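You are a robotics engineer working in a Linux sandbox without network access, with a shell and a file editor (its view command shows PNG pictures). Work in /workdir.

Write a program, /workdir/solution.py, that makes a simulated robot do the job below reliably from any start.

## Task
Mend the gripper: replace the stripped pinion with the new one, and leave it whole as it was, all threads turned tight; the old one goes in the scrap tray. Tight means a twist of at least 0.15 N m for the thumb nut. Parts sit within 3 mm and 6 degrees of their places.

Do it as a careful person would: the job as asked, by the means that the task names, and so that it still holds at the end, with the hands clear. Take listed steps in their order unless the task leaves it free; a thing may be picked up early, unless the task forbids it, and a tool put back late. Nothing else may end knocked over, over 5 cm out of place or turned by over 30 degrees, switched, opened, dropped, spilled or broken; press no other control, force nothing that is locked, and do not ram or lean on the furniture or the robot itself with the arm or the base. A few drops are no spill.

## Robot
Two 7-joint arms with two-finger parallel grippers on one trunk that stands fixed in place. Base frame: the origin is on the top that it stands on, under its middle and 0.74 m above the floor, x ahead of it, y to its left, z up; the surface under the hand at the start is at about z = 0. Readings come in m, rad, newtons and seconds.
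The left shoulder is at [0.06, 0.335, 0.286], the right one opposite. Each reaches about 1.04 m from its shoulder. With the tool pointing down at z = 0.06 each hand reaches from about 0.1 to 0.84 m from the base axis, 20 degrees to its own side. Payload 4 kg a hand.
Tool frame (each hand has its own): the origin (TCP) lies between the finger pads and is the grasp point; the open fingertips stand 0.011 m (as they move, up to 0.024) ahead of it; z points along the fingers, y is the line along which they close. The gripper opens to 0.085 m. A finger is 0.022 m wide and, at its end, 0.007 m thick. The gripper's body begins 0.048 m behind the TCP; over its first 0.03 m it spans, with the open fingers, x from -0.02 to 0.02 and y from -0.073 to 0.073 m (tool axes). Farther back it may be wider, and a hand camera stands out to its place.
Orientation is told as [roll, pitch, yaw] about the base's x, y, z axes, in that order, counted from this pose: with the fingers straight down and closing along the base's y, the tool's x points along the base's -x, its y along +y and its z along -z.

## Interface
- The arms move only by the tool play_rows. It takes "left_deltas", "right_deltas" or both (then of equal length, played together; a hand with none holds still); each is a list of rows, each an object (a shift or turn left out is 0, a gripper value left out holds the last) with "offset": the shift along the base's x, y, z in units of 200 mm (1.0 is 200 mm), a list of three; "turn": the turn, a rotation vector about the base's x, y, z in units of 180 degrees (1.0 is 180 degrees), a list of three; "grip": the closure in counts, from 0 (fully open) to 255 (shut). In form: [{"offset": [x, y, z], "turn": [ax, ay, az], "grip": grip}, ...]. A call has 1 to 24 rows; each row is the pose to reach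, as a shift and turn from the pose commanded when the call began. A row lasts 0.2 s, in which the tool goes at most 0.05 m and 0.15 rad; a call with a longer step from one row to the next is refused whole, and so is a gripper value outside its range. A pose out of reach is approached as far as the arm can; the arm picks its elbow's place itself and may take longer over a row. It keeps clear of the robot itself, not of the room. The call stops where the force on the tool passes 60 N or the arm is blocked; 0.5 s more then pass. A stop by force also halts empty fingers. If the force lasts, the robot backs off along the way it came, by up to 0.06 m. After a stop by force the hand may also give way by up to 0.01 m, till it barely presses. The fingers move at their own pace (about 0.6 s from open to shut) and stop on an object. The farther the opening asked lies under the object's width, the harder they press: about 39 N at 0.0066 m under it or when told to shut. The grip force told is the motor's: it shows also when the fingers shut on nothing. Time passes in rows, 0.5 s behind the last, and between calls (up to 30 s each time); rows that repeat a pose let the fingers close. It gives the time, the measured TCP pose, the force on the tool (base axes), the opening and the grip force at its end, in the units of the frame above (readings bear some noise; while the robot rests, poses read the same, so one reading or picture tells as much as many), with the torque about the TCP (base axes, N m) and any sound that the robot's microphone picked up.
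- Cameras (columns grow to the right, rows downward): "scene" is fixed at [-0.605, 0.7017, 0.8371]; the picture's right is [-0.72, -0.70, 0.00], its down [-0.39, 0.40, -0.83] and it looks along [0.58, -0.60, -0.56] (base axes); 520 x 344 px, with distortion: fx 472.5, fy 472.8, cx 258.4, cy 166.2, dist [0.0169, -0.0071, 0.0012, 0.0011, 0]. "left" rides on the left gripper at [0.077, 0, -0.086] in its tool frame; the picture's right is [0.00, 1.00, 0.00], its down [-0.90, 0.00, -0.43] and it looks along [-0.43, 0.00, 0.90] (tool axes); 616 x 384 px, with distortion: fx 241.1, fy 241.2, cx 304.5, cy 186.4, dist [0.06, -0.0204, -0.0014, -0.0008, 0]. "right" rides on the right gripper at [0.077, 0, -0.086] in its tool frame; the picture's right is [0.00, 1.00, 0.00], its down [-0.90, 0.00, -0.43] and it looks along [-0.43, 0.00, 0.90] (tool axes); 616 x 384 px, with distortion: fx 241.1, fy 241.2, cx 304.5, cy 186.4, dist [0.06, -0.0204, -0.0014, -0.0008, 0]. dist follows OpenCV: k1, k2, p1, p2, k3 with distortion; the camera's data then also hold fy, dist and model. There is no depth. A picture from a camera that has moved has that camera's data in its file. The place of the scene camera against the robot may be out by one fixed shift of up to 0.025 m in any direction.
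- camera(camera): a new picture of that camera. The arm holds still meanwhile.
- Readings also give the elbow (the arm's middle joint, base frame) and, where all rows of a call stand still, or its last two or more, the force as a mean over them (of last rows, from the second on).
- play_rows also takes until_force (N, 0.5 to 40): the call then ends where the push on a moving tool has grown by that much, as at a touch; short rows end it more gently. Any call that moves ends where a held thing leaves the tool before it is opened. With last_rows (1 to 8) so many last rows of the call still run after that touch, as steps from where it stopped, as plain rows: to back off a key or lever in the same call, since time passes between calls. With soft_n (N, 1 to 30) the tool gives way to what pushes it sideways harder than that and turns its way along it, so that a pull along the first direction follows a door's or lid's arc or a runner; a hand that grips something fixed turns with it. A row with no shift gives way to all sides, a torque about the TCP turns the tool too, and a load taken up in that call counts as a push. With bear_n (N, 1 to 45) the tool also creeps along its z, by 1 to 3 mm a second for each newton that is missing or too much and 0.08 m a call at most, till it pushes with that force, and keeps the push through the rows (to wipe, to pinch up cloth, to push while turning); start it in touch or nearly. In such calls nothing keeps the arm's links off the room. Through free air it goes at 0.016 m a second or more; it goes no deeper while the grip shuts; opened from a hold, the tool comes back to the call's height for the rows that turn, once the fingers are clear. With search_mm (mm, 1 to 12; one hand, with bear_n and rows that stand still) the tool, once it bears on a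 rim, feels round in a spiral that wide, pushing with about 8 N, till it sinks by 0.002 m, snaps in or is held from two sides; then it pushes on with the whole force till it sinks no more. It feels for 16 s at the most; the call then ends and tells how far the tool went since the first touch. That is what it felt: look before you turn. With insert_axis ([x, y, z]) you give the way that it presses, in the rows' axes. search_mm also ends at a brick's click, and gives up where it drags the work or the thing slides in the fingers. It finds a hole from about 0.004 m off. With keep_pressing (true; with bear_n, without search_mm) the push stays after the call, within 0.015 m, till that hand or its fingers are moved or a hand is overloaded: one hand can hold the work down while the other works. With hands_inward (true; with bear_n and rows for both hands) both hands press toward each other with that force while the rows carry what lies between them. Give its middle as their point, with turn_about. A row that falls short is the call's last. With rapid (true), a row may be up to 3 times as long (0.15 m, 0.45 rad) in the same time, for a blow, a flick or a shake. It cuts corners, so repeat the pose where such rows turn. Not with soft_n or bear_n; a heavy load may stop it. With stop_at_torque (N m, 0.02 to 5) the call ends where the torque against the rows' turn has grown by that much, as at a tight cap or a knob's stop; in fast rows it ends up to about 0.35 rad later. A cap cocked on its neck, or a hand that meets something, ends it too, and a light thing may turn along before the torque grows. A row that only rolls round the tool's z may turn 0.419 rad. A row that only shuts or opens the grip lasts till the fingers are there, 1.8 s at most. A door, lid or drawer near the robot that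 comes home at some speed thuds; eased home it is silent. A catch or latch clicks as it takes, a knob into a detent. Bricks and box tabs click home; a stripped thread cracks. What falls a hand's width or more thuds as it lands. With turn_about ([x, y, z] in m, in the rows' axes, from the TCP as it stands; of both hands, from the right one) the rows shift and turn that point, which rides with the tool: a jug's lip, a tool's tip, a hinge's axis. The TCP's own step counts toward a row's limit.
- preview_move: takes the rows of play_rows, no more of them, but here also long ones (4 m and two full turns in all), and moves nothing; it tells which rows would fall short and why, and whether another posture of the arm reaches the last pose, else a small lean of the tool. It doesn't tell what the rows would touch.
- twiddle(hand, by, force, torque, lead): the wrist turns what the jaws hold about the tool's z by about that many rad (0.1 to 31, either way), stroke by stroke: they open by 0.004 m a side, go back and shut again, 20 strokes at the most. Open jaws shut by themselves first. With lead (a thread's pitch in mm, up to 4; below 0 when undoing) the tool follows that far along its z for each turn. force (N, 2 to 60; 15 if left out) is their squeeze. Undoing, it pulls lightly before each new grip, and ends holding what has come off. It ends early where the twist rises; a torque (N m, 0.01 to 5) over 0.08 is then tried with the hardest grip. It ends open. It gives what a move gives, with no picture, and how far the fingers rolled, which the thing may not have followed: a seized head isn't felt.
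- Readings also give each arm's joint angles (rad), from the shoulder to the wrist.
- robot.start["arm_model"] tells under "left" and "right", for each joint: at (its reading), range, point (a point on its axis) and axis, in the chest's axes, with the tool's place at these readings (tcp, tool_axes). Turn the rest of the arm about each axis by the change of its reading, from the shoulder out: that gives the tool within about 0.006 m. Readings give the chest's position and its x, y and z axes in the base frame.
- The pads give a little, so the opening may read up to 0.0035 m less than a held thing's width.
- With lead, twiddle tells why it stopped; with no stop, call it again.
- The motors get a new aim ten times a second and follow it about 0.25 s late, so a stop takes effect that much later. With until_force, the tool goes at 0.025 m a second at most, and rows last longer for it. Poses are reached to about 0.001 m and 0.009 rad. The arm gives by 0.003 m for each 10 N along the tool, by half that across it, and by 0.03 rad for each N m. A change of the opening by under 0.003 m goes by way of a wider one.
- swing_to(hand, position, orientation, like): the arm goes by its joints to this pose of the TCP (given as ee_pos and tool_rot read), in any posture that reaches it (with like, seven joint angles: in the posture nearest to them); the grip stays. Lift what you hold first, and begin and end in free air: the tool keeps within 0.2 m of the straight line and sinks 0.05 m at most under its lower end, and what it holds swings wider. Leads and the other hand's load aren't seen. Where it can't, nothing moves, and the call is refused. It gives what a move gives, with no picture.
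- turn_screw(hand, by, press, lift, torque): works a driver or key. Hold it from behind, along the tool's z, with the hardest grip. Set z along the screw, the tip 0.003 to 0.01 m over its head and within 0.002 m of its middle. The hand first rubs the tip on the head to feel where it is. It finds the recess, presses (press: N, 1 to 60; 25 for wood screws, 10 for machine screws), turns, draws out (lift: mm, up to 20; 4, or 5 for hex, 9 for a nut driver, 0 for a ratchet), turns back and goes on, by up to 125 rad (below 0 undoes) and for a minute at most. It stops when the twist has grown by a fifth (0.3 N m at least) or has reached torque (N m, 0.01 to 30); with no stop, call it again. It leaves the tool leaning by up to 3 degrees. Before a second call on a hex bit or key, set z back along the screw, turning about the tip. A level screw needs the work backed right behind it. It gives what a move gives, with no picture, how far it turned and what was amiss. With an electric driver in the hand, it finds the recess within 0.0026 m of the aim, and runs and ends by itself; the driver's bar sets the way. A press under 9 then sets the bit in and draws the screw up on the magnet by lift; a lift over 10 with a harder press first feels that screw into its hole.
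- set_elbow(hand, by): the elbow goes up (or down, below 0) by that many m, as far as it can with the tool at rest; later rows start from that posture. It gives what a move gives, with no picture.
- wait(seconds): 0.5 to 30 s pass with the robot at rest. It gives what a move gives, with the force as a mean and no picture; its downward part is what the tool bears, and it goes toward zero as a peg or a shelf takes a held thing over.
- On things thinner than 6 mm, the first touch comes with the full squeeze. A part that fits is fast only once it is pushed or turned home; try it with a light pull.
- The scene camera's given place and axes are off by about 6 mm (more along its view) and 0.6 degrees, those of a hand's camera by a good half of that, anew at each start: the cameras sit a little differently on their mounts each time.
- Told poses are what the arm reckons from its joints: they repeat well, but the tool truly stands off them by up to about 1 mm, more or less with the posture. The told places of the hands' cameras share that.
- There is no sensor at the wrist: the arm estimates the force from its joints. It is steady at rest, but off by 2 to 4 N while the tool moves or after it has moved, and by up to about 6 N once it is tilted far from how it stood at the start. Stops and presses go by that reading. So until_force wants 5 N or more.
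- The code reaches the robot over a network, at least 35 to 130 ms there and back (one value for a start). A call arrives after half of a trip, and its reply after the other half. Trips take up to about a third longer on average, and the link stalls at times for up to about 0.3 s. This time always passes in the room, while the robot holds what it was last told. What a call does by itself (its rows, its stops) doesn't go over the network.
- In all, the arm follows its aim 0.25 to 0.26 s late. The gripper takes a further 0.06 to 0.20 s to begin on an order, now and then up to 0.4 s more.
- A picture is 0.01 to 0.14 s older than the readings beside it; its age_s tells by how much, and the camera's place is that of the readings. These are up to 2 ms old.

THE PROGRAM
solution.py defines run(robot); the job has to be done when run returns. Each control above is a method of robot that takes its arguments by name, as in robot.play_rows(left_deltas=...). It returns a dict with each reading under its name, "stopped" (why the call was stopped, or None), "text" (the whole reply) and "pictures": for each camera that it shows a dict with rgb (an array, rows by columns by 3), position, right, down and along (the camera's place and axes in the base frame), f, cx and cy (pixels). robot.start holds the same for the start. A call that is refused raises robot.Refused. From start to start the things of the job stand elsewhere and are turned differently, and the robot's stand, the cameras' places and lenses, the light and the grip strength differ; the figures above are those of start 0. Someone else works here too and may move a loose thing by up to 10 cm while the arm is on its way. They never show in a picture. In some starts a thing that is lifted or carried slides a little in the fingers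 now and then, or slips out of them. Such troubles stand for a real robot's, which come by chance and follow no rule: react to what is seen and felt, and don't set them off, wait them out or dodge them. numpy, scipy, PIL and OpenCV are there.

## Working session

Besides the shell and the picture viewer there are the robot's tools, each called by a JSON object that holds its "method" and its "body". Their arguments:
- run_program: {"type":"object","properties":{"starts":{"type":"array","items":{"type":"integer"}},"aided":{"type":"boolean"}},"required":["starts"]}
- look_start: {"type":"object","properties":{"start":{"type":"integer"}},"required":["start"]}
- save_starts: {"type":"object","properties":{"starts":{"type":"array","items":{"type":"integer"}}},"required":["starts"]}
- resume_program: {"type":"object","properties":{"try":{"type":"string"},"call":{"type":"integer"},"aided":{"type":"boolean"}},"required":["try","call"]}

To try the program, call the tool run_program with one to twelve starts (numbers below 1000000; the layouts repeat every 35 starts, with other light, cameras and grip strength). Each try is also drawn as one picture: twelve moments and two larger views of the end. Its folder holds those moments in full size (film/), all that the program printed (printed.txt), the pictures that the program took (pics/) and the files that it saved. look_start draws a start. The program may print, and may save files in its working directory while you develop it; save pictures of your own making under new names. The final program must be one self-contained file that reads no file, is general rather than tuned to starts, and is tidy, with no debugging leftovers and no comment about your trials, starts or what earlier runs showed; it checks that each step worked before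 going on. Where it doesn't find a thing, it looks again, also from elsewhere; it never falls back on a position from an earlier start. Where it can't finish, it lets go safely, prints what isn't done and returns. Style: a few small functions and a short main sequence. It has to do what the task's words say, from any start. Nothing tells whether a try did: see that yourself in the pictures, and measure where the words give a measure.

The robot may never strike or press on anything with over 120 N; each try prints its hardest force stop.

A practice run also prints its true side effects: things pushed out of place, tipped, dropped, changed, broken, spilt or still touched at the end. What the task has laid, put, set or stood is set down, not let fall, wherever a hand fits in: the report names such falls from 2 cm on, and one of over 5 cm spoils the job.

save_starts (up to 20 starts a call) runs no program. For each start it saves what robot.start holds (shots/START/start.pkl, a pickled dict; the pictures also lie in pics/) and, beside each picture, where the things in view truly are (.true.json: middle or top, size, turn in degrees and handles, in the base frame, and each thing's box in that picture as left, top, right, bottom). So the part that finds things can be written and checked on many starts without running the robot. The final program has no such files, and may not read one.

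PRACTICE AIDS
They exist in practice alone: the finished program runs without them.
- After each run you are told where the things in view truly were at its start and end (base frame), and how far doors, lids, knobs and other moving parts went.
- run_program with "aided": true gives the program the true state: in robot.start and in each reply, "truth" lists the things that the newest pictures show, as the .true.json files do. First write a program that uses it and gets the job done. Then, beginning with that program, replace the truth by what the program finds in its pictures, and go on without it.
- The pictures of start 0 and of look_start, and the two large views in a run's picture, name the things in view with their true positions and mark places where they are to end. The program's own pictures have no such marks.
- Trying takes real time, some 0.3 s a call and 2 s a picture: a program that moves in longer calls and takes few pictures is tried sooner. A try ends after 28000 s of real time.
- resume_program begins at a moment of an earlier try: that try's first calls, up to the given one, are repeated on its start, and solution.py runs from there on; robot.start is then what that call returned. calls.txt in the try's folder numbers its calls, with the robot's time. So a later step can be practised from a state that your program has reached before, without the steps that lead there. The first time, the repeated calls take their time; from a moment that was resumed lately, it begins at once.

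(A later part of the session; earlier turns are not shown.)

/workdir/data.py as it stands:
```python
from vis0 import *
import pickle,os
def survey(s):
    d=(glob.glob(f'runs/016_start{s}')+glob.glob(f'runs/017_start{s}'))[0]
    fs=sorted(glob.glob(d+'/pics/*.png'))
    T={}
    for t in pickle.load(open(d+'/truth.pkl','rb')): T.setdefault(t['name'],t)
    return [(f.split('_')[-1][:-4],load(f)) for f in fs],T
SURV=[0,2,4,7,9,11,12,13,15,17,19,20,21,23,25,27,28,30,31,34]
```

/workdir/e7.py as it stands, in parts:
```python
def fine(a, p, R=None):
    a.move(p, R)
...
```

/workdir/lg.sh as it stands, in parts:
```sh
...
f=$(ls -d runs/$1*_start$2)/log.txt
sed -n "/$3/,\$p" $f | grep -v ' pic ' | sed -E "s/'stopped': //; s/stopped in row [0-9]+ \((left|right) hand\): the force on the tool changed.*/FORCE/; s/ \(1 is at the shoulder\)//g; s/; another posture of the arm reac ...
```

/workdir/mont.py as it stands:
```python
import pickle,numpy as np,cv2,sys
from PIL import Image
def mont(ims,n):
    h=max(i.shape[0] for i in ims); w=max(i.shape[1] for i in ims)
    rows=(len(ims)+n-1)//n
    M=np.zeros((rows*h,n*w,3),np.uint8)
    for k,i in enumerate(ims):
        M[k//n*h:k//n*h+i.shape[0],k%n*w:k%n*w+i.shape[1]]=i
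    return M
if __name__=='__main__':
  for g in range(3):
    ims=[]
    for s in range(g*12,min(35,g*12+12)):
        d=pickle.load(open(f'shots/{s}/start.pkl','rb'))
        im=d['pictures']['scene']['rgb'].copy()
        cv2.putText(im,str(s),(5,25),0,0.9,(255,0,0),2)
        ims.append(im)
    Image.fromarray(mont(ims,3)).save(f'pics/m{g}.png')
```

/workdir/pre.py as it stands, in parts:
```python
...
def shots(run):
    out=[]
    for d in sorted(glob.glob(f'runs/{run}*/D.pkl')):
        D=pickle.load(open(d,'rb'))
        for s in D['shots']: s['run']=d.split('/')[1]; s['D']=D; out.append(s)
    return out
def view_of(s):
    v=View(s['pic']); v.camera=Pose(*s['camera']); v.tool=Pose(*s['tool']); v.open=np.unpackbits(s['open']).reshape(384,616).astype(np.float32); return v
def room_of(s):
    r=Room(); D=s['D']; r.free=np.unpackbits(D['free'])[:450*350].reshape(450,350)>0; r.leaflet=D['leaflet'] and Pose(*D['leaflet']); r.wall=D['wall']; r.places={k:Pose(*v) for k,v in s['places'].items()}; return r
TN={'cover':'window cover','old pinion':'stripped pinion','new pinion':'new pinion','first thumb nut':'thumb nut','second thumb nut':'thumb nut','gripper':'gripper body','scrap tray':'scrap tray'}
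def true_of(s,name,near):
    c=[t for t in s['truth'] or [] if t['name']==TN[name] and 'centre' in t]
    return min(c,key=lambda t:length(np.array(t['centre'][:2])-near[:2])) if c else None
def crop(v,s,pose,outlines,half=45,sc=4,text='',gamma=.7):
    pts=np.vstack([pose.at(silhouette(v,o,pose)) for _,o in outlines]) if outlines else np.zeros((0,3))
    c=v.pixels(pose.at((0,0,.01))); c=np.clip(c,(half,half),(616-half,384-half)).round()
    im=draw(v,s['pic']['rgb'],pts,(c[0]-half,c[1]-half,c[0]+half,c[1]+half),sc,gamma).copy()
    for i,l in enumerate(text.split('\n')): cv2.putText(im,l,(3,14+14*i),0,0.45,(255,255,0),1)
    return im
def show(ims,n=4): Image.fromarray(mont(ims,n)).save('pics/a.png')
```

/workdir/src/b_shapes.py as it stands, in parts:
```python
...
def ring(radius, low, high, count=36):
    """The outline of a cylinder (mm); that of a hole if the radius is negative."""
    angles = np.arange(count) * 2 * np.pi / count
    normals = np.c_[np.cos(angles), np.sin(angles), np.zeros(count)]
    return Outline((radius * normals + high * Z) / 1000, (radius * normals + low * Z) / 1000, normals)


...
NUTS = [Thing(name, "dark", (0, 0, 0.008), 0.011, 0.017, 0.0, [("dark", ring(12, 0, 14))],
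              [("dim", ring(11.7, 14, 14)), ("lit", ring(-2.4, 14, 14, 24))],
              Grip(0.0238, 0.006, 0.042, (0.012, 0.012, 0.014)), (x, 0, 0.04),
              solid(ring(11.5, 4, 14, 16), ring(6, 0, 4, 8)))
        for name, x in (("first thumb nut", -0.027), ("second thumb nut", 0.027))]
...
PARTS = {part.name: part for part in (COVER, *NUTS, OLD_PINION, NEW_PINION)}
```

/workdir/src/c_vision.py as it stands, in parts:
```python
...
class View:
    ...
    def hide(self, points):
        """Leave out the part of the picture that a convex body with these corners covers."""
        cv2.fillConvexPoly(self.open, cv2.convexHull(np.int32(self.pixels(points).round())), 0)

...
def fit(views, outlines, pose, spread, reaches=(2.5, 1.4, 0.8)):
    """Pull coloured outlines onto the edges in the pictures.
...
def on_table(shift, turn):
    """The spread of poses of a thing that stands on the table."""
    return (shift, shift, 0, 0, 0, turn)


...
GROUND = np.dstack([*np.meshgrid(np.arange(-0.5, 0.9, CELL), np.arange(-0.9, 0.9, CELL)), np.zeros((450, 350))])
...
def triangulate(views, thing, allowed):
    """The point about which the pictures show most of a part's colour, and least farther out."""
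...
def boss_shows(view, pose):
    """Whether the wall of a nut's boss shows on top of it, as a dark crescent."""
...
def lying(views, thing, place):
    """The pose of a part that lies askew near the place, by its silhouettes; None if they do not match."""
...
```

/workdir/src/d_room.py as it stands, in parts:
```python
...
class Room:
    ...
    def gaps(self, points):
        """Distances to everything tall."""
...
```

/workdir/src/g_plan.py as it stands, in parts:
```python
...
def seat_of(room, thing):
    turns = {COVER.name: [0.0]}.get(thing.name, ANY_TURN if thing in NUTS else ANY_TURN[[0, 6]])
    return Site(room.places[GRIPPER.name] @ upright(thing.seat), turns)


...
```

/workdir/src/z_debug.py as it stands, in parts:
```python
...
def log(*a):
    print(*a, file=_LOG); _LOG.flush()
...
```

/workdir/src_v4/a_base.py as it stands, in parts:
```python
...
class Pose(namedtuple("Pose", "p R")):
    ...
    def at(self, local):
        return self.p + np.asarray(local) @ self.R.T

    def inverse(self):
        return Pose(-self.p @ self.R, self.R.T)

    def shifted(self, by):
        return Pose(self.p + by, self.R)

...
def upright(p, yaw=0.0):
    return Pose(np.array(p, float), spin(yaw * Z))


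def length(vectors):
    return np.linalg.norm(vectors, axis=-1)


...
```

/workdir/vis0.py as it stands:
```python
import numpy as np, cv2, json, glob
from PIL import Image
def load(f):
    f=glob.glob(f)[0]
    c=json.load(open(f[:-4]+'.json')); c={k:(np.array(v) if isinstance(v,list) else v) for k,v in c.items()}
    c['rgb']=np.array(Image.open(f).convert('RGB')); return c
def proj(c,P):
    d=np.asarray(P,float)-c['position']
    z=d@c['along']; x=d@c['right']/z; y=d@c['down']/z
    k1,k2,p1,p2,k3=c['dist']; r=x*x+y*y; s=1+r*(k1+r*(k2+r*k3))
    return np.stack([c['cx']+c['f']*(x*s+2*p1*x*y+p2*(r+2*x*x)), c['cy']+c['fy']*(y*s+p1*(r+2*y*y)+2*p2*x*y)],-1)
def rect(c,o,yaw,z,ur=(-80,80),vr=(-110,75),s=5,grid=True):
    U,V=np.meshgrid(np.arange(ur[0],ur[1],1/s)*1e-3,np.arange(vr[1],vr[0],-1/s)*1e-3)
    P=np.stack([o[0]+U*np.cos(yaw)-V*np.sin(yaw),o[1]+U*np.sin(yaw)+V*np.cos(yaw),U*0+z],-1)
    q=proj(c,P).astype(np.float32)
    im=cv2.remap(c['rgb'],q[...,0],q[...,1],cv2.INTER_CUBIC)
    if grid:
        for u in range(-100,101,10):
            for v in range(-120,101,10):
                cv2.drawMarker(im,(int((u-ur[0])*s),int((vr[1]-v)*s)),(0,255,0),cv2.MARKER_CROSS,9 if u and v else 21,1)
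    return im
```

```bash
cd /workdir; cat > rs.sh <<'E'
#!/bin/bash
# rs.sh run start : compact recovery log
grep -E 'TOSS|LOCATE|rescue|RESULT|SETBACK' runs/$1*_start$2/log.txt | sed -E 's/ +/ /g; s/first thumb //; s/LOCATE /L /; s/ t=.*//; s/\[ ?2[5-9]\. -?[01]\. 47\.\] T0//; s/\.([] ])/\1/g; s/rescue /> /; s/snag 0.0000//; s/(left|right) tilt/\1/' | tr '\n' '|' | sed -E 's/\| TOSS/\nTOSS/g; s/\| L /\n   /g; s/ (nut|cover|old pinion|new pinion) \[/ [/g'; echo
E
chmod +x rs.sh; ./rs.sh 036 0 | cut -c1-150 | head -70
```

```text
 TOSS nut 0.015
   [-202 4 13] T86 TRUE  [-203 4 12] T90
   [-205 4 12] T80 TRUE  [-203 4 12] T90| > right 1.25 w 0.0238 lean 0.15 
   [-140 67 6] T0 TRUE  [-140 66 7] T0| RESULT True
TOSS nut 0.041
   [-16 -10 47] T0 TRUE  [-15 -11 47] T0
   [-16 -10 47] T0 TRUE  [-15 -11 47] T0| > left -0.25 w 0.0238 lean 0.25 snag 0.0018
   [-126 51 7] T0 TRUE  [-125 51 7] T0| RESULT True
TOSS nut 0.073
   [ -7 -70 6] T0 TRUE  [ -9 -70 9] T39
   [ -8 -70 6] T0 TRUE  [ -9 -70 9] T39| > left -0.25 w 0.0238 lean 0.25 snag 0.0214
   [ -8 -70 7] T0 TRUE  [ -9 -70 9] T39| > left -0.25 w 0.0238 lean 0.25 snag 0.0226
   [-13 -65 8] T0 TRUE  [-13 -65 7] T0| > left -0.25 w 0.0238 lean 0.25 snag 0.0222
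   [-13 -65 7] T0 TRUE  [-13 -65 7] T0| > left 0.25 w 0.0238 lean 0.25 snag 0.0211
   [-13 -65 7] T0 TRUE  [-13 -65 7] T0| > left 0.25 w 0.0238 lean 0.25 snag 0.0222
   [-13 -64 7] T0 TRUE  [-13 -65 7] T0| > right 0.25 w 0.0238 lean 0.25 snag 0.0213
   [ -9 -65 16] T105 TRUE  [-13 -65 7] T0| > left 1.89 w 0.0238 lean 0.05 snag 0.0196|==== SETBACK the nut does not come to stand upright
   [-13 -64 8] T0 TRUE  [-13 -65 7] T0| > left 0.00 w 0.0238 lean 0.00 snag 0.0258
   [-10 -65 15] T90 TRUE  [-13 -65 7] T0| > left -1.64 w 0.0238 lean 0.07 snag 0.0221
   [-10 -64 16] T96 TRUE  [-13 -65 7] T0| > right 1.64 w 0.0238 lean 0.03 snag 0.0207
   [ -8 -65 15] T102 TRUE  [-13 -65 7] T0| > right 1.25 w 0.0238 lean 0.53 snag 0.0177
   [ -8 -64 15] T103 TRUE  [-13 -65 7] T0| > right -1.64 w 0.0238 lean 0.15 snag 0.0204
   [ -8 -64 15] T103 TRUE  [-13 -65 7] T0| > right -1.25 w 0.0238 lean 0.54 snag 0.0172
   [ -8 -64 16] T102 TRUE  [-13 -65 7] T0| > right 1.64 w 0.0238 lean 0.14 snag 0.0199
   [ -9 -64 16] T104 TRUE  [-13 -65 7] T0| > left -2.14 w 0.0238 lean 0.58 snag 0.0238|==== SETBACK the nut does not come to stand upright| RESULT Fal
TOSS cover 0.075
   [-20 99 3] T5 TRUE [-18 99 5] T180| RESULT True| RESULT True| RESULT True
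TOSS old pinion 0.014
   [ 9 -10 45] T0 TRUE [ 8 -9 45] T14
   [ 9 -11 46] T0 TRUE [ 8 -9 45] T14| > left -0.50 w 0.0181 lean 0.50 snag 0.0011
   [125 -67 14] T0 TRUE [125 -68 12] T0| RESULT True
TOSS old pinion 0.013
   [-7 10 44] T64 TRUE [-7 9 42] T69
   [-7 10 43] T69 TRUE [-7 9 42] T69| > right 0.75 w 0.0181 lean 0.46 snag 0.0048|==== SETBACK the old pinion slipped out of the fingers
   [ 5 9 42] T117 TRUE [ 4 8 40] T121| > left 2.14 w 0.0322 lean 0.46 snag 0.0013
   [ 62 -127 12] T98 TRUE [ 63 -130 12] T108| > left 1.64 w 0.0322 lean 0.07 
   [ 56 -157 13] T0 TRUE [ 57 -158 12] T0| RESULT True
TOSS old pinion 0.028
   [ 15 -11 45] T0 TRUE [15 -9 45] T10
   [ 15 -11 45] T0 TRUE [15 -9 45] T10| > left -0.50 w 0.0181 lean 0.50 snag 0.0004
   [125 -66 13] T0 TRUE [126 -66 12] T0| RESULT True
TOSS new pinion 0.011
   [-0 42 46] T59 TRUE [-8 2 39] T139
   [ 4 42 47] T142 TRUE [-8 2 39] T139| > left 2.14 w 0.0322 lean 0.34 snag 0.0005
   [ 3 47 46] T47 TRUE [-8 2 39] T139| > left 0.75 w 0.0181 lean 0.06 snag 0.0049
   new pinion None TRUE [-8 2 38] T147
   [ 4 40 34] T125 TRUE [-8 2 38] T147| > left 1.64 w 0.0322 lean 0.53 snag 0.0079
   [-4 35 48] T139 TRUE [-14 -5 38] T150| > left 2.39 w 0.0322 lean 0.04 
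   [-7 35 46] T147 TRUE [-14 -5 38] T150| > left 2.39 w 0.0322 lean 0.18 snag 0.0005
   new pinion None TRUE [-14 -5 38] T150|==== SETBACK the new pinion does not come to stand upright
   [-12 34 44] T52 TRUE [-14 -5 38] T150
   [-4 35 38] T131 TRUE [-14 -5 38] T150| > right 2.39 w 0.0322 lean 0.39 snag 0.0028
   [-5 36 40] T138 TRUE [-14 -3 38] T150| > right 2.14 w 0.0322 lean 0.27 snag 0.0053
   [-2 36 36] T132 TRUE [-14 -3 38] T150| > left 2.39 w 0.0322 lean 0.38 snag 0.0045
   new pinion None TRUE [-17 1 38] T148
   [-9 38 44] T58 TRUE [-17 1 38] T148
   [-6 45 38] T48 TRUE [-17 1 38] T148| > right 1.00 w 0.0181 lean 0.45 snag 0.0091
   [-6 41 42] T47 TRUE [-15 3 38] T148| > left -0.75 w 0.0181 lean 0.37 snag 0.0042|==== SETBACK the new pinion does not come to stand upright| RESULT
```

```bash
cd /workdir && for s in 18 28 32 3 9; do echo "#### $s"; ./rs.sh 036 $s | cut -c1-130 | awk '/TOSS/{n=0} {n++; if(n<=7) print}' | grep -v -E '^ +\[.*\] T[0-9]+ TRUE +\[[^|]*\] T[0-9]+$'; done
```

```text
#### 18
 TOSS nut 0.033
   [-29 -45 35] T180 TRUE  [-30 -45 38] T177| > left 2.39 w 0.0238 lean 0.75 snag 0.0036
   [ 9 119 10] T95 TRUE  [ 10 119 12] T90| > left 1.64 w 0.0238 lean 0.01 
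   [ 6 122 5] T0 TRUE [ 6 121 7] T0 | RESULT True
TOSS nut 0.071
   [ 10 -94 11] T100 TRUE [ 9 -96 12] T88 | > left -2.14 w 0.0238 lean 0.63 snag 0.0196
   [ 9 -94 11] T98 TRUE [ 9 -96 12] T88 | > right -2.14 w 0.0238 lean 0.65 snag 0.0198
   [ 9 -93 14] T117 TRUE  [ 10 -95 12] T90| > left -2.39 w 0.0238 lean 0.88 snag 0.0082
   [ 11 -94 11] T100 TRUE  [ 10 -95 12] T90| > left -1.89 w 0.0238 lean 0.53 snag 0.0176
   [ 11 -94 11] T99 TRUE  [ 10 -95 12] T90| > left -1.89 w 0.0238 lean 0.16 snag 0.0262
   [ -0 119 6] T0 TRUE [ -1 118 7] T0 | RESULT True| RESULT True
TOSS nut 0.022
   [-32 -12 45] T0 TRUE  [-31 -10 50] T39| > left -0.25 w 0.0238 lean 0.25 
   [-78 92 6] T0 TRUE  [-78 92 7] T0| RESULT True
TOSS nut 0.069
   [-42 45 8] T0 TRUE [-41 43 11] T53 
   [-37 46 12] T110 TRUE [-41 43 11] T53 | > right 1.89 w 0.0238 lean 0.49 snag 0.0124
   [-43 45 8] T0 TRUE [-41 43 11] T54 | RESULT True
TOSS cover 0.036
   [-4 1 56] T11 TRUE [-4 1 53] T0| > left -0.25 w 0.0456 lean 0.35 snag 0.0031
   [ -5 -34 35] T5 TRUE [ -4 -34 36] T0| > left 0.00 w 0.0456 lean 0.09 snag 0.0099
   [ -4 -45 35] T9 TRUE [ -4 -44 35] T2| > left 0.00 w 0.0456 lean 0.15 snag 0.0043
   [ -81 -158 -1] T5 TRUE [ -80 -158 5] T0| RESULT True
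TOSS cover 0.027
   [ 1 2 50] T24 TRUE [ 1 2 49] T19| > left 0.25 w 0.0456 lean 0.42 snag 0.0035
   [ -0 -10 35] T12 TRUE [ 0 -11 36] T0| > left 0.00 w 0.0456 lean 0.20 snag 0.0073
   [ 0 -10 35] T12 TRUE [ 0 -11 36] T0| > right -0.25 w 0.0456 lean 0.35 snag 0.0073
   [ 1 -21 36] T8 TRUE [ -0 -20 36] T0| > left -0.25 w 0.0456 lean 0.30 snag 0.0054
   [-68 137 1] T3 TRUE [-67 136 5] T0| RESULT True
TOSS cover 0.055
   [ 16 -40 35] T9 TRUE [ 16 -39 35] T2| > left -0.25 w 0.0456 lean 0.30 snag 0.0048
   [-103 -124 1] T7 TRUE [-103 -124 5] T0| RESULT True
TOSS old pinion 0.052
   [ -3 -15 42] T0 TRUE [ -3 -16 42] T4| > left -0.50 w 0.0181 lean 0.50 
   [-105 75 12] T0 TRUE [-106 75 12] T0| RESULT True
TOSS old pinion 0.028
   [ -6 -14 45] T0 TRUE [ -4 -12 45] T15| > left -0.50 w 0.0181 lean 0.50 snag 0.0005
   [-105 80 12] T0 TRUE [-104 79 12] T0| RESULT True
TOSS old pinion 0.019
   [-11 -14 44] T0 TRUE [ -9 -12 44] T13| > left -0.50 w 0.0181 lean 0.50 snag 0.0004
   [-105 81 12] T0 TRUE [-105 80 12] T0| RESULT True
TOSS new pinion 0.047
   new pinion None TRUE [-6 14 39] T89
   new pinion None TRUE [-6 14 39] T89
   new pinion None TRUE [-6 14 39] T89
#### 28
 TOSS nut 0.022
   [ 47 213 8] T49 TRUE [-140 71 12] T90 
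   [-138 74 15] T51 TRUE [-140 71 12] T90 
   [-141 71 11] T82 TRUE [-140 71 12] T90 | > left 1.00 w 0.0238 lean 0.43 
   [-133 48 7] T0 TRUE [-134 48 7] T0 | RESULT True
TOSS nut 0.022
   [-315 -12 11] T85 TRUE  [-315 -13 12] T90| > left 1.25 w 0.0238 lean 0.23 
   [-132 47 8] T0 TRUE [-133 47 7] T0 | RESULT True
TOSS nut 0.055
   [-46 60 4] T180 TRUE [-46 60 7] T180 
   [-46 60 4] T180 TRUE [-46 60 7] T180 | > left 2.64 w 0.0238 lean 0.50 snag 0.0034
   [-45 60 6] T180 TRUE [-46 60 7] T180 | > left -2.39 w 0.0238 lean 0.75 snag 0.0021
   [-45 60 6] T180 TRUE [-46 60 7] T180 | > left -2.89 w 0.0238 lean 0.25 snag 0.0012
   [-45 60 6] T180 TRUE [-46 60 7] T180 | > left 2.64 w 0.0238 lean 0.50 snag 0.0049
   [-44 59 6] T180 TRUE [-45 59 7] T180 | > right 2.89 w 0.0238 lean 0.25 snag 0.0012
TOSS nut 0.013
   [-139 -9 4] T180 TRUE  [-139 -9 7] T180| > left 2.64 w 0.0238 lean 0.50 snag 0.0037
   [-129 -7 11] T85 TRUE  [-130 -8 12] T90| > left 1.25 w 0.0238 lean 0.23 
   [-129 -6 7] T0 TRUE  [-130 -6 7] T0| RESULT True
TOSS nut 0.018
   [-27 -15 50] T180 TRUE [-27 -15 48] T11 
   [-27 -15 46] T0 TRUE [-27 -15 48] T11 | > right 0.00 w 0.0238 lean 0.00 
   [-92 -99 6] T0 TRUE  [ -92 -100 7] T0| RESULT True
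TOSS cover 0.012
   [-17 -27 42] T26 TRUE [-17 -28 42] T21| > right -0.25 w 0.0456 lean 0.48 snag 0.0062
   [ 13 -165 -0] T7 TRUE [ 14 -166 5] T0| RESULT True
TOSS cover 0.055
   [32 -3 42] T26 TRUE [32 -3 41] T22| > left -0.75 w 0.0456 lean 0.40 
   [-124 92 3] T2 TRUE [-125 92 5] T0| RESULT True
TOSS cover 0.069
   [-54 26 29] T20 TRUE [-56 25 36] T0| > left 0.50 w 0.0456 lean 0.16 snag 0.0031|==== SETBACK something is in the way of the cov
   [-298 29 3] T5 TRUE [-299 29 5] T0| RESULT True
TOSS old pinion 0.051
   [20 17 43] T0 TRUE [18 20 44] T24| > right -0.50 w 0.0181 lean 0.50 
   [146 -12 12] T0 TRUE [147 -12 12] T0| RESULT True
TOSS old pinion 0.044
   [11 -0 39] T117 TRUE [11 0 38] T116| > left 1.89 w 0.0322 lean 0.50 snag 0.0061
   [12 -0 40] T116 TRUE [11 0 37] T117| > right 1.89 w 0.0322 lean 0.50 snag 0.0062
   [-147 -23 13] T0 TRUE [-147 -23 12] T0| RESULT True
TOSS old pinion 0.025
   [10 4 41] T54 TRUE [10 4 40] T52| > right 1.00 w 0.0181 lean 0.06 snag 0.0060
   [131 -70 13] T0 TRUE [131 -71 12] T0| RESULT True
TOSS new pinion 0.03
   [ 19 -24 43] T0 TRUE [ 18 -24 43] T0| > right 0.00 w 0.0181 lean 0.00 
   [ -54 -148 13] T0 TRUE [ -54 -149 12] T0| RESULT True
TOSS new pinion 0.06
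   [ -1 -54 36] T0 TRUE [ -3 -47 40] T43| > right 0.00 w 0.0181 lean 0.00 |==== SETBACK something is in the way of the new pinion|
#### 32
 TOSS nut 0.064
   [-45 -38 36] T0 TRUE  [-45 -38 37] T0| > right 0.25 w 0.0238 lean 0.25 
   [115 -78 6] T0 TRUE  [115 -78 7] T0| RESULT True
TOSS nut 0.041
   [-129 16 3] T180 TRUE [-129 16 7] T180 
   [-129 17 3] T180 TRUE [-129 16 7] T180 | > left 2.89 w 0.0238 lean 0.25 snag 0.0046
   [-129 -59 9] T100 TRUE [-130 -59 12] T90 | > left 1.64 w 0.0238 lean 0.11 
   [-127 -59 4] T0 TRUE [-128 -59 7] T0 | RESULT True
TOSS nut 0.035
   [ -9 -17 46] T0 TRUE  [ -9 -18 47] T0| > left -0.50 w 0.0238 lean 0.50 
   [-75 97 5] T0 TRUE [-75 97 7] T0 | RESULT True
TOSS nut 0.049
   [-54 75 9] T97 TRUE  [-55 75 12] T90| > left 1.89 w 0.0238 lean 0.20 
   [-26 125 5] T0 TRUE  [-27 125 7] T0| RESULT True
TOSS nut 0.015
   [-33 -43 35] T167 TRUE [-33 -42 38] T176 
   [-33 -42 35] T180 TRUE [-33 -42 38] T176 |==== SETBACK the nut cannot be gripped as it lies
   [-33 -42 35] T180 TRUE [-33 -42 38] T176 |==== SETBACK the nut cannot be gripped as it lies| RESULT False
TOSS cover 0.071
   [45 29 38] T13 TRUE [44 29 39] T9| > left -0.50 w 0.0456 lean 0.37 snag 0.0025
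   [-52 126 -0] T4 TRUE [-53 126 5] T0| RESULT True
TOSS cover 0.042
   [-10 -17 50] T11 TRUE [-11 -15 51] T5| > right 0.25 w 0.0456 lean 0.35 
   [ 129 -108 5] T12 TRUE [ 129 -108 5] T0| RESULT True
TOSS cover 0.036
   [ 14 -11 47] T40 TRUE [ 14 -10 48] T37| > right -0.75 w 0.0456 lean 0.99 snag 0.0094
   [ 5 13 47] T31 TRUE [ 7 12 48] T28| > right 0.25 w 0.0456 lean 0.62 snag 0.0117
   [ 5 13 48] T31 TRUE [ 7 12 48] T28| > left -0.25 w 0.0456 lean 0.63 snag 0.0114
   [ 6 13 46] T30 TRUE [ 7 12 48] T28| > left 0.25 w 0.0456 lean 0.62 snag 0.0112
   [ 6 13 47] T32 TRUE [ 7 12 48] T28| > right -0.25 w 0.0456 lean 0.65 snag 0.0108
#### 3
 TOSS nut 0.06
   [-94 -4 4] T180 TRUE [-94 -3 7] T180 [26 2 47] T0| > left 2.64 w 0.0238 lean 0.50 snag 0.0033
   [-72 94 11] T81 TRUE [26 2 47] T0 [-73 95 12] T90| > left 1.25 w 0.0238 lean 0.16 
   [-75 94 6] T0 TRUE [-76 94 7] T0 [26 2 47] T0| RESULT True
TOSS nut 0.059
   [-43 158 10] T90 TRUE  [-43 159 12] T90| > left 2.14 w 0.0238 lean 0.57 snag 0.0070
   [-41 144 10] T95 TRUE  [-41 146 12] T90| > left 1.64 w 0.0238 lean 0.01 
   [-76 93 6] T0 TRUE [-76 94 7] T0 | RESULT True
TOSS nut 0.049
   [-129 -15 4] T180 TRUE  [-130 -14 7] T180|==== SETBACK the nut cannot be gripped as it lies
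   [-129 -15 5] T180 TRUE  [-130 -14 7] T180|==== SETBACK the nut cannot be gripped as it lies| RESULT False
TOSS cover 0.036
   [ 8 11 47] T39 TRUE [ 7 11 48] T36| > left -0.25 w 0.0456 lean 0.70 snag 0.0123
   [ 8 11 46] T38 TRUE [ 8 12 47] T35| > left 0.00 w 0.0456 lean 0.67 snag 0.0128
   [ 8 13 45] T35 TRUE [ 7 14 47] T33| > right 0.25 w 0.0456 lean 0.66 snag 0.0127
   [ 7 13 46] T34 TRUE [ 7 14 47] T33| > left 0.25 w 0.0456 lean 0.63 snag 0.0128
   [ 8 13 45] T35 TRUE [ 7 14 47] T33| > right -0.25 w 0.0456 lean 0.66 snag 0.0123
#### 9
 TOSS nut 0.063
   [ 9 14 51] T54 TRUE  [10 14 49] T37| > left 1.00 w 0.0238 lean 0.06 snag 0.0002
   [-118 77 7] T0 TRUE  [-117 76 7] T0| RESULT True
TOSS nut 0.021
   [-19 0 52] T79 TRUE  [-18 0 52] T66| > left 1.25 w 0.0238 lean 0.13 
   [-133 19 8] T0 TRUE [-133 19 7] T0 | RESULT True
TOSS nut 0.058
   [12 12 50] T56 TRUE  [12 13 49] T40| > left 1.00 w 0.0238 lean 0.03 snag 0.0011
   [-119 75 8] T0 TRUE  [-118 75 7] T0| RESULT True
TOSS nut 0.017
   [-18 -10 51] T151 TRUE [-18 -9 48] T14 
   [-17 -9 47] T0 TRUE [-18 -9 48] T14 | > left 0.25 w 0.0238 lean 0.25 snag 0.0009
   [-134 20 7] T0 TRUE [-133 19 7] T0 | RESULT True
TOSS nut 0.071
   [ 8 -94 7] T180 TRUE  [ 10 -95 7] T180| > left 2.89 w 0.0238 lean 0.25 snag 0.0115
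   [ 8 -94 6] T180 TRUE  [ 10 -95 7] T180| > left -3.14 w 0.0238 lean 0.00 snag 0.0106
   [ 8 -94 6] T180 TRUE  [ 10 -95 7] T180| > left 2.39 w 0.0238 lean 0.75 snag 0.0121
   [-133 17 11] T95 TRUE [24 6 47] T0 [-132 17 12] T90| > left 1.25 w 0.0238 lean 0.41 snag 0.0003
   [-136 20 7] T0 TRUE [24 6 47] T0 [-135 20 7] T0| RESULT True
TOSS cover 0.05
   [-21 -21 43] T28 TRUE [-20 -21 44] T26| > right -0.50 w 0.0456 lean 0.69 snag 0.0066
   [-181 105 2] T4 TRUE [-181 106 5] T0| RESULT True
TOSS cover 0.043
   [-16 0 53] T12 TRUE [-14 0 53] T0| > left 0.25 w 0.0456 lean 0.32 
   [-15 13 46] T34 TRUE [-14 12 47] T33| > right 0.00 w 0.0456 lean 0.60 snag 0.0098
   [-14 12 48] T36 TRUE [-14 12 47] T33| > right 0.00 w 0.0456 lean 0.63 snag 0.0104
   [-14 12 47] T36 TRUE [-14 12 47] T33| > left 0.25 w 0.0456 lean 0.65 snag 0.0106
   [-15 13 46] T35 TRUE [-14 12 47] T33| > left -0.25 w 0.0456 lean 0.65 snag 0.0125
TOSS cover 0.014
   [ 4 -35 35] T8 TRUE [ 4 -34 36] T3| > left -0.50 w 0.0456 lean 0.53 snag 0.0086
   [ 5 -20 34] T3 TRUE [ 6 -20 36] T0| > left 0.00 w 0.0456 lean 0.05 snag 0.0032
   [ 5 -20 36] T9 TRUE [ 6 -20 36] T0| > right -0.50 w 0.0456 lean 0.57 snag 0.0042
   [ 6 -33 36] T11 TRUE [ 6 -32 35] T0| > left 0.75 w 0.0456 lean 0.74 snag 0.0096
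   [ 1 -12 35] T15 TRUE [ 2 -12 35] T2| > right 0.50 w 0.0456 lean 0.58 snag 0.0080
TOSS old pinion 0.068
   [ -3 -60 35] T57 TRUE [ -2 -61 33] T52| > left -1.00 w 0.0181 lean 0.01 
   [ -66 -140 13] T0 TRUE [ -66 -141 12] T0| RESULT True
TOSS old pinion 0.034
   [ 20 -15 43] T0 TRUE [ 21 -16 43] T0| > left 0.25 w 0.0181 lean 0.25 snag 0.0022
   [126 -11 13] T0 TRUE [126 -11 12] T0| RESULT True
TOSS old pinion 0.041
   [ 12 -14 43] T0 TRUE [ 12 -15 43] T7| > left -0.75 w 0.0181 lean 0.75 snag 0.0006
   [ -67 -142 13] T0 TRUE [ -67 -143 12] T0| RESULT True
TOSS new pinion 0.071
   new pinion None TRUE [-60 61 14] T123
   [-59 61 14] T126 TRUE [-60 61 14] T123| > left 2.39 w 0.0322 lean 0.78 snag 0.0040
   [-101 20 15] T120 TRUE [-101 20 14] T123| > left 1.64 w 0.0322 lean 0.67 
   [-128 10 13] T0 TRUE [-128 10 12] T0| RESULT True
TOSS new pinion 0.073
   [ 65 -79 26] T24 TRUE [ 64 -82 12] T180| > left 0.25 w 0.0181 lean 0.49 
   [ 61 -89 16] T163 TRUE| > left 2.39 w 0.0322 lean 0.64 
   [ 64 -87 30] T20 TRUE [ 65 -90 12] T180| > left 0.00 w 0.0181 lean 0.35 
   [ 65 -91 17] T160 TRUE [ 65 -90 12] T180| > left 2.39 w 0.0322 lean 0.64 
   [ 70 -86 27] T27 TRUE [ 73 -90 12] T180| > left 0.00 w 0.0181 lean 0.46 
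```

```bash
cd /workdir && cat > t.py <<'E'
from pre import *
import pre; pre.note=lambda *a: None
from multiprocessing import Pool
S=shots('036')
def one(i):
    s=S[i]; L=s['locate']
    run=[x for x in S if x['run']==s['run']]
    xs=run[L['first']:[id(x) for x in run].index(id(s))+1][:3]
    th=PARTS[L['name']]; room=room_of(s); views=[view_of(x) for x in xs]
    for v in views:
        if th in NUTS: v.hide(seat_of(room,NUTS[1]).pose.at(np.vstack(ring(15,0,20)[:2])))
    ts=[t for x in xs for t in x['truth'] if t['name']==TN[th.name] and 'centre' in t and length(np.array(t['centre'])-seat_of(room,NUTS[1]).pose.p)>.012]
    if not ts: return
    t=ts[0]; c=np.array(t['centre'])
    if length((c-L['place'])[:2])>.035: return
    allowed=(length(GROUND-L['place'])<.25)&(np.minimum.reduce(room.gaps(GROUND+.015*Z))>.008)
    p=triangulate(views,th,allowed)
    P,sh=fit(views,th.fine[:1],upright(p-th.heart),(.012,.012,.016,0,0,0))
    bores=[max(fit([v],th.fine[1:],P.shifted(dz*Z),on_table(.0008,0),(1.4,.8))[1] for dz in (0,.004)) for v in views]
    full=fit(views,th.fine,P,(.001,.001,.003,0,0,0))[1]
    Q=lying(views,th,p)
    return t['tilt'],f"{i} {s['run'][9:]} T{t['tilt']} {(room.places['gripper'].inverse().at(c)*1000).round()} rim {sh:.2f} full {full:.2f} bore {np.round(bores,1)} boss {[int(boss_shows(v,P)) for v in views]} e{((P.at((0,0,.007))-c)*1000).round()} lying T{Q and np.degrees(np.arccos(Q.R[2,2])).round()}"
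idx=[i for i,s in enumerate(S) if s.get('locate') and 'nut' in s['locate']['name']]
with Pool(4) as p: R=[r for r in p.map(one,idx) if r]
seen=set()
for t,l in sorted(R):
    key=l.split(' rim')[0].split(' ',1)[1]
    if key not in seen and not (t==90 and float(l.split('rim ')[1][:4])<.6) and not (t==0 and 'rim 1.00' in l and 'boss [0, 0, 0]' in l): print(l)
    seen.add(key)
E
nproc; OMP_NUM_THREADS=1 python3 t.py
```

```text
2
1027 32 T0 [-45. -38.  37.] rim 0.89 full 0.75 bore [0.5 0.9 0.6] boss [0, 0, 0] e[-0. -1. -1.] lying T35.0
1056 32 T0 [ -9. -18.  47.] rim 0.87 full 0.68 bore [0.5 0.9 0.8] boss [0, 0, 0] e[ 0. -0. -1.] lying T143.0
1195 9 T0 [-133.   19.    7.] rim 0.99 full 0.99 bore [1. 1. 1.] boss [0, 0, 0] e[0. 0. 1.] lying T56.0
29 0 T0 [-15. -11.  47.] rim 0.84 full 0.87 bore [1. 1. 1.] boss [0, 0, 0] e[ 1.  1. -0.] lying T142.0
47 0 T0 [-13. -65.   7.] rim 0.82 full 0.87 bore [1.  1.  0.8] boss [0, 0, 0] e[1. 1. 1.] lying T107.0
791 28 T11 [-27. -15.  48.] rim 0.83 full 0.63 bore [0.2 0.4 1. ] boss [0, 0, 0] e[-0.  1. -2.] lying T135.0
1216 9 T14 [-18.  -9.  48.] rim 0.83 full 0.62 bore [0.8 0.3 1. ] boss [0, 0, 0] e[-0. -1. -1.] lying T41.0
1180 9 T37 [10. 14. 49.] rim 0.72 full 0.61 bore [1.  0.8 0.7] boss [0, 0, 0] e[ 3.  1. -7.] lying T54.0
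369 18 T39 [-31. -10.  50.] rim 0.80 full 0.66 bore [0.5 1.  1. ] boss [0, 0, 0] e[-2.  0. -5.] lying T59.0
41 0 T39 [ -9. -70.   9.] rim 0.81 full 0.79 bore [1. 1. 1.] boss [0, 0, 0] e[-1. -1. -3.] lying T169.0
1204 9 T40 [12. 13. 49.] rim 0.69 full 0.73 bore [0.9 1.  0.9] boss [0, 0, 0] e[ 2.  2. -8.] lying T56.0
381 18 T53 [-41.  43.  11.] rim 0.60 full 0.52 bore [0.6 1.  1. ] boss [0, 0, 0] e[ 3.  1. -2.] lying T110.0
384 18 T54 [-41.  43.  11.] rim 0.76 full 0.58 bore [0.9 1.  1. ] boss [0, 0, 0] e[ 1.  2. -3.] lying T54.0
1192 9 T66 [-18.   0.  52.] rim 0.69 full 0.46 bore [0.  1.  0.4] boss [0, 0, 0] e[-0. -2. -5.] lying T79.0
341 18 T88 [  9. -96.  12.] rim 0.71 full 0.51 bore [0.5 0.7 0.8] boss [0, 0, 0] e[ 2. -4. -8.] lying T100.0
1044 32 T90 [-130.  -59.   12.] rim 0.67 full 0.41 bore [1.  0.4 0.5] boss [0, 0, 0] e[ 2. -2. -7.] lying T100.0
1065 32 T90 [-55.  75.  12.] rim 0.65 full 0.42 bore [0.2 0.5 0.4] boss [1, 0, 0] e[ 1. -4. -6.] lying T97.0
1237 9 T90 [-132.   17.   12.] rim 0.67 full 0.48 bore [1.  0.4 0.4] boss [1, 0, 0] e[-2. -1. -5.] lying T95.0
17 0 T90 [-203.    4.   12.] rim 0.69 full 0.47 bore [0.4 0.7 0.5] boss [0, 0, 0] e[-3.  3. -5.] lying T80.0
332 18 T90 [ 10. 119.  12.] rim 0.61 full 0.46 bore [0.4 0.9 0.4] boss [0, 0, 0] e[-1. -4. -6.] lying T95.0
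347 18 T90 [ 10. -95.  12.] rim 0.62 full 0.48 bore [0.8 0.4 0.5] boss [0, 0, 0] e[-1. -3. -6.] lying T117.0
719 28 T90 [-140.   71.   12.] rim 0.69 full 0.47 bore [0.5 0.4 0.5] boss [0, 0, 0] e[ 2. -3. -6.] lying T82.0
734 28 T90 [-315.  -13.   12.] rim 0.60 full 0.37 bore [0.4 0.3 0.4] boss [0, 0, 0] e[-3. -2. -6.] lying T85.0
764 28 T90 [-99.  80.  12.] rim 0.64 full 0.40 bore [1.  0.4 0.5] boss [0, 0, 0] e[-3.  2. -3.] lying T81.0
779 28 T90 [-130.   -8.   12.] rim 0.65 full 0.41 bore [0.1 0.5 0.5] boss [0, 0, 0] e[-4.  1. -5.] lying T85.0
923 3 T90 [-73.  95.  12.] rim 0.65 full 0.38 bore [0.6 0.3 0.5] boss [0, 0, 0] e[-2. -3. -6.] lying T81.0
935 3 T90 [-43. 159.  12.] rim 0.67 full 0.41 bore [0.  0.3 0.7] boss [1, 0, 0] e[-2. -2. -7.] lying T90.0
938 3 T90 [-41. 146.  12.] rim 0.68 full 0.45 bore [0.  0.3 0.4] boss [0, 0, 0] e[-2. -3. -6.] lying T95.0
1077 32 T176 [-33. -42.  38.] rim 0.77 full 0.56 bore [0.7 1.  0.7] boss [1, 1, 1] e[ 0. -0. -7.] lying T26.0
329 18 T177 [-30. -45.  38.] rim 0.87 full 0.59 bore [0.5 0.5 1. ] boss [1, 1, 1] e[-0. -0. -7.] lying T152.0
1041 32 T180 [-129.   16.    7.] rim 0.99 full 0.88 bore [1. 1. 1.] boss [1, 1, 1] e[ 1. -1. -8.] lying T21.0
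1228 9 T180 [ 10. -95.   7.] rim 0.90 full 0.81 bore [1. 1. 1.] boss [1, 0, 1] e[ 1.  1. -4.] lying T173.0
746 28 T180 [-46.  60.   7.] rim 1.00 full 0.88 bore [1. 1. 1.] boss [1, 1, 1] e[ 0.  0. -7.] lying T163.0
758 28 T180 [-45.  59.   7.] rim 0.99 full 0.84 bore [1. 1. 1.] boss [1, 1, 1] e[ 0.  1. -5.] lying T3.0
776 28 T180 [-139.   -9.    7.] rim 1.00 full 0.90 bore [1. 1. 1.] boss [1, 1, 1] e[ 0. -0. -7.] lying T46.0
920 3 T180 [-94.  -3.   7.] rim 1.00 full 0.94 bore [1. 1. 1.] boss [1, 1, 1] e[-0. -0. -7.] lying T51.0
950 3 T180 [-130.  -14.    7.] rim 1.00 full 0.92 bore [1. 1. 1.] boss [1, 1, 1] e[-1. -0. -7.] lying T19.0
```

```bash
cd /workdir && grep -A9 -m6 'rescue left tilt 2.64 w 0.0238 lean 0.50 snag 0.0034' runs/036_start28/log.txt | grep -v ' pic ' | sed -E "s/'stopped': //; s/stopped in row [0-9]+ \((left|right) hand\): the force on the tool changed.*/FORCE/" | cut -c1-190 | head -10; echo; grep -A9 -m1 'rescue left tilt 0.00 w 0.0456 lean 0.09' runs/036_start18/log.txt | grep -v ' pic ' | sed -E "s/'stopped': //; s/stopped in row [0-9]+ \((left|right) hand\): the force on the tool changed.*/FORCE/" | cut -c1-190; echo;  grep -A12 -m1 'rescue left tilt 2.39 w 0.0322 lean 0.64' runs/036_start9/log.txt | grep -v ' pic ' | sed -E "s/'stopped': //; s/stopped in row [0-9]+ \((left|right) hand\): the force on the tool changed.*/FORCE/" | cut -c1-190
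```

```text
     rescue left tilt 2.64 w 0.0238 lean 0.50 snag 0.0034
  #329 t575.6 play_ r  p[0.2163, -0.0477, 0.3699] r[0.0, 0.005, -0.857] w0.008 g0 F[-0.7, -0.5, 0.4] Mz-0.07 q [-0.   1.5  1.2] e0.71 
  #330 t579.0 swing r  p[0.3638, -0.2819, 0.3874] r[-0.007, 0.008, -2.152] w0.008 g0 F[-1.2, -0.5, 0.3] Mz-0.11 q [-0.   1.5  0.8] e0.71 
  #331 t582.0 swing r  p[0.2821, -0.5279, 0.4039] r[-0.007, 0.006, 2.838] w0.008 g0 F[0.7, -1.5, 0.4] Mz-0.08 q [0.  1.6 0.4] e0.71 
  #332 t585.6 swing r  p[0.0512, -0.6148, 0.4206] r[0.0, 0.002, 1.541] w0.008 g0 F[1.0, -0.9, 1.1] Mz-0.08 q [0.  1.6 0. ] e0.71 
  #333 t586.5 play_ l  p[0.0519, 0.6152, 0.4196] r[0.002, 0.003, -1.543] w0.036 g0 F[-0.3, 0.1, 0.2] Mz-0.07 q [-0.   1.6  0. ] e0.71 
  #334 t589.9 swing l  p[0.327, 0.5237, 0.4073] r[0.0, 0.007, -2.422] w0.036 g0 F[1.1, 1.0, -0.7] Mz-0.13 q [ 0.   1.6 -0.1] e0.71 
  #335 t593.0 swing l  p[0.4028, 0.2012, 0.3906] r[0.004, 0.0, 2.979] w0.036 g0 F[1.6, 2.0, -1.6] Mz-0.13 q [ 0.   1.6 -0.2] e0.70 
  #336 t596.3 swing l  p[0.1453, -0.0636, 0.3697] r[0.0, 0.0, 2.094] w0.036 g0 F[1.0, 0.7, -0.2] Mz-0.08 q [ 0.   1.5 -0.3] e0.70 
  #338 t598.5 play_ l  p[0.1455, -0.0633, 0.1007] r[-0.002, -0.501, 2.091] w0.036 g0 F[2.3, 1.5, 0.1] Mz0.09 q [-0.1  1.4 -0.2] e0.57 

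     rescue left tilt 0.00 w 0.0456 lean 0.09 snag 0.0099
  #714 t1157.6 play_ l  p[0.2103, -0.1816, 0.1248] r[0.002, 0.0, -2.951] w0.0583 g0 F[-1.4, 1.1, -1.4] Mz-0.15 q [-0.4  1.  -1.2] e0.60 
  #716 t1160.4 play_ l  p[0.1363, -0.181, 0.1342] r[-0.077, 0.045, 1.956] w0.0583 g0 F[1.8, 1.3, -0.7] Mz0.03 q [-0.   0.9 -0.2] e0.62 
  #717 t1161.4 play_ l  p[0.1366, -0.1807, 0.083] r[-0.077, 0.044, 1.96] w0.0583 g0 F[-1.2, 2.7, -0.3] Mz0.03 q [-0.   0.8 -0.2] e0.60 
  #718 t1163.3 play_ l {'until_force': 6} p[0.1386, -0.1808, 0.0606] r[-0.077, 0.044, 1.96] w0.0583 g1 F[-0.9, 1.1, 2.5] Mz-0.2 q [-0.   0.8 -0.2] e0.59 {"FORCE
  #719 t1164.1 play_ l  p[0.1388, -0.1805, 0.0618] r[-0.075, 0.044, 1.958] w0.0583 g0 F[-0.7, 1.5, 0.2] Mz-0.13 q [-0.1  0.8 -0.2] e0.59 
  #720 t1165.4 play_ l  p[0.1364, -0.1819, 0.0641] r[-0.071, 0.049, 1.96] w0.0 g30 F[-1.0, -0.1, 2.4] Mz-0.02 q [-0.1  0.8 -0.2] e0.59 
  #721 t1167.2 play_ l  p[0.1365, -0.1818, 0.0637] r[-0.07, 0.049, 1.96] w0.0576 g0 F[-0.1, 0.6, -1.3] Mz-0.04 q [-0.1  0.8 -0.2] e0.59 
  #722 t1168.4 play_ l  p[0.135, -0.1799, 0.1076] r[-0.076, 0.046, 1.959] w0.0576 g0 F[0.2, 3.2, -2.2] Mz-0.07 q [-0.   0.9 -0.2] e0.61 
  #724 t1172.1 play_ l  p[0.2103, -0.1805, 0.1246] r[-0.002, -0.002, 0.33] w0.0576 g0 F[-1.6, 1.6, -0.2] Mz0.03 q [0.2 1.  1.3] e0.60 

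     rescue left tilt 2.39 w 0.0322 lean 0.64 snag 0.0000
  #1854 t2974.0 play_ l  p[0.2412, -0.2742, 0.2799] r[0.0, -0.002, -2.428] w0.0448 g0 F[-1.5, 1.2, 2.2] Mz0.11 q [ 0.3  1.7 -2.1] e0.55 
  #1856 t2976.8 play_ l  p[0.179, -0.2474, 0.119] r[-0.305, -0.574, -1.34] w0.0448 g0 F[-1.5, -0.7, 2.2] Mz0.05 q [-0.2  0.1 -2.6] e0.60 
  #1857 t2977.8 play_ l  p[0.1792, -0.2467, 0.0682] r[-0.307, -0.574, -1.344] w0.0448 g0 F[-1.5, -1.2, 2.4] Mz0.14 q [-0.2  0.  -2.6] e0.56 
  #1858 t2979.9 play_ l {'until_force': 6} p[0.1733, -0.2642, 0.0439] r[-0.306, -0.573, -1.344] w0.0448 g0 F[-1.2, 0.1, 2.9] Mz0.18 q [-0.2 -0.  -2.6] e0.54 
  #1859 t2981.1 play_ l  p[0.1741, -0.2656, 0.048] r[-0.309, -0.58, -1.342] w0.012 g29 F[-0.2, 0.8, 7.9] Mz-0.03 q [-0.2 -0.  -2.6] e0.54 
  #1860 t2983.0 play_ l  p[0.1738, -0.2657, 0.0479] r[-0.309, -0.581, -1.342] w0.0448 g0 F[-1.0, -0.8, 3.3] Mz0.13 q [-0.2 -0.  -2.6] e0.54 
  #1861 t2984.4 play_ l  p[0.1843, -0.2294, 0.0917] r[-0.311, -0.574, -1.341] w0.0448 g0 F[-0.8, 0.3, 2.3] Mz-0.02 q [-0.2  0.  -2.6] e0.58 
  preview short ["row 3 (row 3: the arm would meet the robot's body; short by 0.007 m and 1.396 rad; another posture of the arm reaches the last pose)"]
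  preview short ["row 3 (row 3: the arm would meet the robot's body; short by 0.006 m and 1.379 rad; another posture of the arm reaches the last pose)"]
  preview short ["row 3 (row 3: the arm would meet the robot's body; short by 0.021 m and 1.361 rad; another posture of the arm reaches the last pose)"]
  preview short ["row 3 (row 3: the arm would meet the robot's body; short by 0.02 m and 1.361 rad; another posture of the arm reaches the last pose)"]
  preview short ['row 3 (row 3: joint 7 at its end (1 is at the shoulder); short by 0.012 m and 1.361 rad; another posture of the arm reaches the last pose)']
```

```bash
cd /workdir && f() { grep -v -E ' pic |swing|preview' | sed -E "s/'stopped': //; s/stopped in row [0-9]+ \((left|right) hand\): the force on the tool changed.*/FORCE/; s/ Mz.*e0\.[0-9]+//; s/play_ //" | cut -c1-170; }; sed -n '/rescue left tilt 2.64 w 0.0238 lean 0.50 snag 0.0034/,/RESULT/p' runs/036_start28/log.txt | grep -E -A2 'until_force|rescue' | f | head -40; cat > t.py <<'E'
from pre import *
S=shots('036')
ims=[]
for i,name in ((746,'first thumb nut'),(47,'first thumb nut')):
  for j in (i-2,i-1):
    s=S[j]; v=view_of(s); t=true_of(s,name,S[i]['locate']['place'])
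    ims.append(crop(v,s,upright(np.array(t['centre'])-.01*Z),[],half=80,sc=2,gamma=.8))
for i,s in enumerate(S):
    if s.get('locate') and s['locate']['name']=='cover' and s['run']=='036_start3' and len(ims)<7:
      for j in (i-2,i-1,i):
        s=S[j]; v=view_of(s); t=true_of(s,'cover',S[i]['locate']['place'])
        ims.append(crop(v,s,upright(np.array(t['centre'])-.01*Z),[],half=80,sc=2,gamma=.8))
show(ims,4)
E
python3 t.py
```

```text
     rescue left tilt 2.64 w 0.0238 lean 0.50 snag 0.0034
  #329 t575.6 r  p[0.2163, -0.0477, 0.3699] r[0.0, 0.005, -0.857] w0.008 g0 F[-0.7, -0.5, 0.4] 
--
  #340 t600.5 l {'until_force': 6} p[0.1451, -0.0629, 0.0493] r[-0.002, -0.499, 2.091] w0.036 g0 F[0.8, 1.7, 1.2] {"FORCE
  #341 t601.3 l  p[0.1454, -0.0628, 0.0504] r[-0.002, -0.499, 2.091] w0.036 g0 F[1.0, 1.6, -0.1] 
  #342 t602.9 l  p[0.1459, -0.0626, 0.0503] r[-0.002, -0.499, 2.096] w0.0 g26 F[0.6, 1.2, 0.0] 
--
     rescue left tilt -2.39 w 0.0238 lean 0.75 snag 0.0021
  #354 t617.3 l  p[0.1362, -0.047, 0.1252] r[0.002, 0.0, -2.953] w0.036 g0 F[0.3, 0.5, 0.1] 
  #356 t623.0 l  p[0.1462, -0.0651, 0.1249] r[-0.002, 0.501, 0.41] w0.036 g0 F[0.1, -0.8, -1.5] 
--
  #359 t628.0 l {'until_force': 6} p[0.1514, -0.0739, 0.0472] r[0.002, 0.749, -1.045] w0.036 g0 F[0.8, 0.2, -0.1] {"FORCE
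  #360 t628.8 l  p[0.1521, -0.0748, 0.0481] r[0.0, 0.749, -1.045] w0.036 g0 F[0.5, 1.0, -0.3] 
  #361 t629.9 l  p[0.1522, -0.0748, 0.0481] r[0.0, 0.749, -1.045] w0.0 g28 F[0.4, 0.9, -0.2] 
--
     rescue left tilt -2.89 w 0.0238 lean 0.25 snag 0.0012
  #373 t644.3 l  p[0.1357, -0.0463, 0.1251] r[0.003, -0.002, -2.958] w0.036 g0 F[0.8, 1.0, 1.3] 
  #375 t649.7 l  p[0.1386, -0.0516, 0.1247] r[-0.004, 0.168, 0.414] w0.036 g0 F[0.2, 1.2, -0.4] 
--
  #378 t655.0 l {'until_force': 6} p[0.1395, -0.0527, 0.0491] r[0.0, 0.25, -1.046] w0.036 g0 F[0.0, 2.5, 0.0] {"FORCE
  #379 t655.8 l  p[0.1401, -0.0533, 0.05] r[-0.002, 0.25, -1.046] w0.036 g0 F[0.2, 2.1, -0.8] 
  #380 t657.0 l  p[0.1401, -0.0533, 0.0501] r[-0.002, 0.25, -1.046] w0.0 g28 F[0.4, 2.0, -0.8] 
--
     rescue left tilt 2.64 w 0.0238 lean 0.50 snag 0.0049
  #392 t671.1 l  p[0.1354, -0.0463, 0.1244] r[0.002, 0.0, -2.953] w0.036 g0 F[0.7, 1.1, -0.6] 
  #394 t674.7 l  p[0.1359, -0.0655, 0.1031] r[-0.001, -0.499, 1.571] w0.036 g0 F[0.9, 2.3, 0.1] 
--
  #396 t677.6 l {'until_force': 6} p[0.1352, -0.0565, 0.0358] r[-0.002, -0.497, 1.574] w0.036 g0 F[1.4, 1.5, -0.4] {"FORCE
  #397 t678.4 l  p[0.1354, -0.0564, 0.0367] r[0.0, -0.498, 1.573] w0.0356 g0 F[0.4, 0.7, -1.2] 
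  #398 t679.6 l  p[0.1363, -0.0578, 0.0377] r[-0.002, -0.496, 1.574] w0.0 g25 F[2.3, 0.3, 2.0] 
--
     rescue right tilt 2.89 w 0.0238 lean 0.25 snag 0.0012
  #410 t695.0 l  p[0.1357, -0.046, 0.3706] r[0.0, 0.0, -2.951] w0.036 g0 F[1.5, 0.8, 0.7] 
--
  #421 t721.5 r {'until_force': 6} p[0.141, -0.0525, 0.0492] r[-0.002, -0.25, 2.096] w0.036 g0 F[2.3, -1.2, 1.4] {"FORCE
  #422 t722.3 r  p[0.1403, -0.0516, 0.0503] r[0.0, -0.25, 2.096] w0.036 g0 F[1.5, -2.3, 0.3] 
  #423 t723.3 r  p[0.141, -0.0523, 0.0501] r[0.0, -0.25, 2.096] w0.0 g28 F[2.0, -1.7, 0.7] 
--
     rescue left tilt -2.64 w 0.0238 lean 0.50 snag 0.0052
  #435 t737.3 r  p[0.2156, -0.0455, 0.3704] r[0.005, 0.002, -0.857] w0.036 g0 F[-0.9, -0.4, 0.6] 
```

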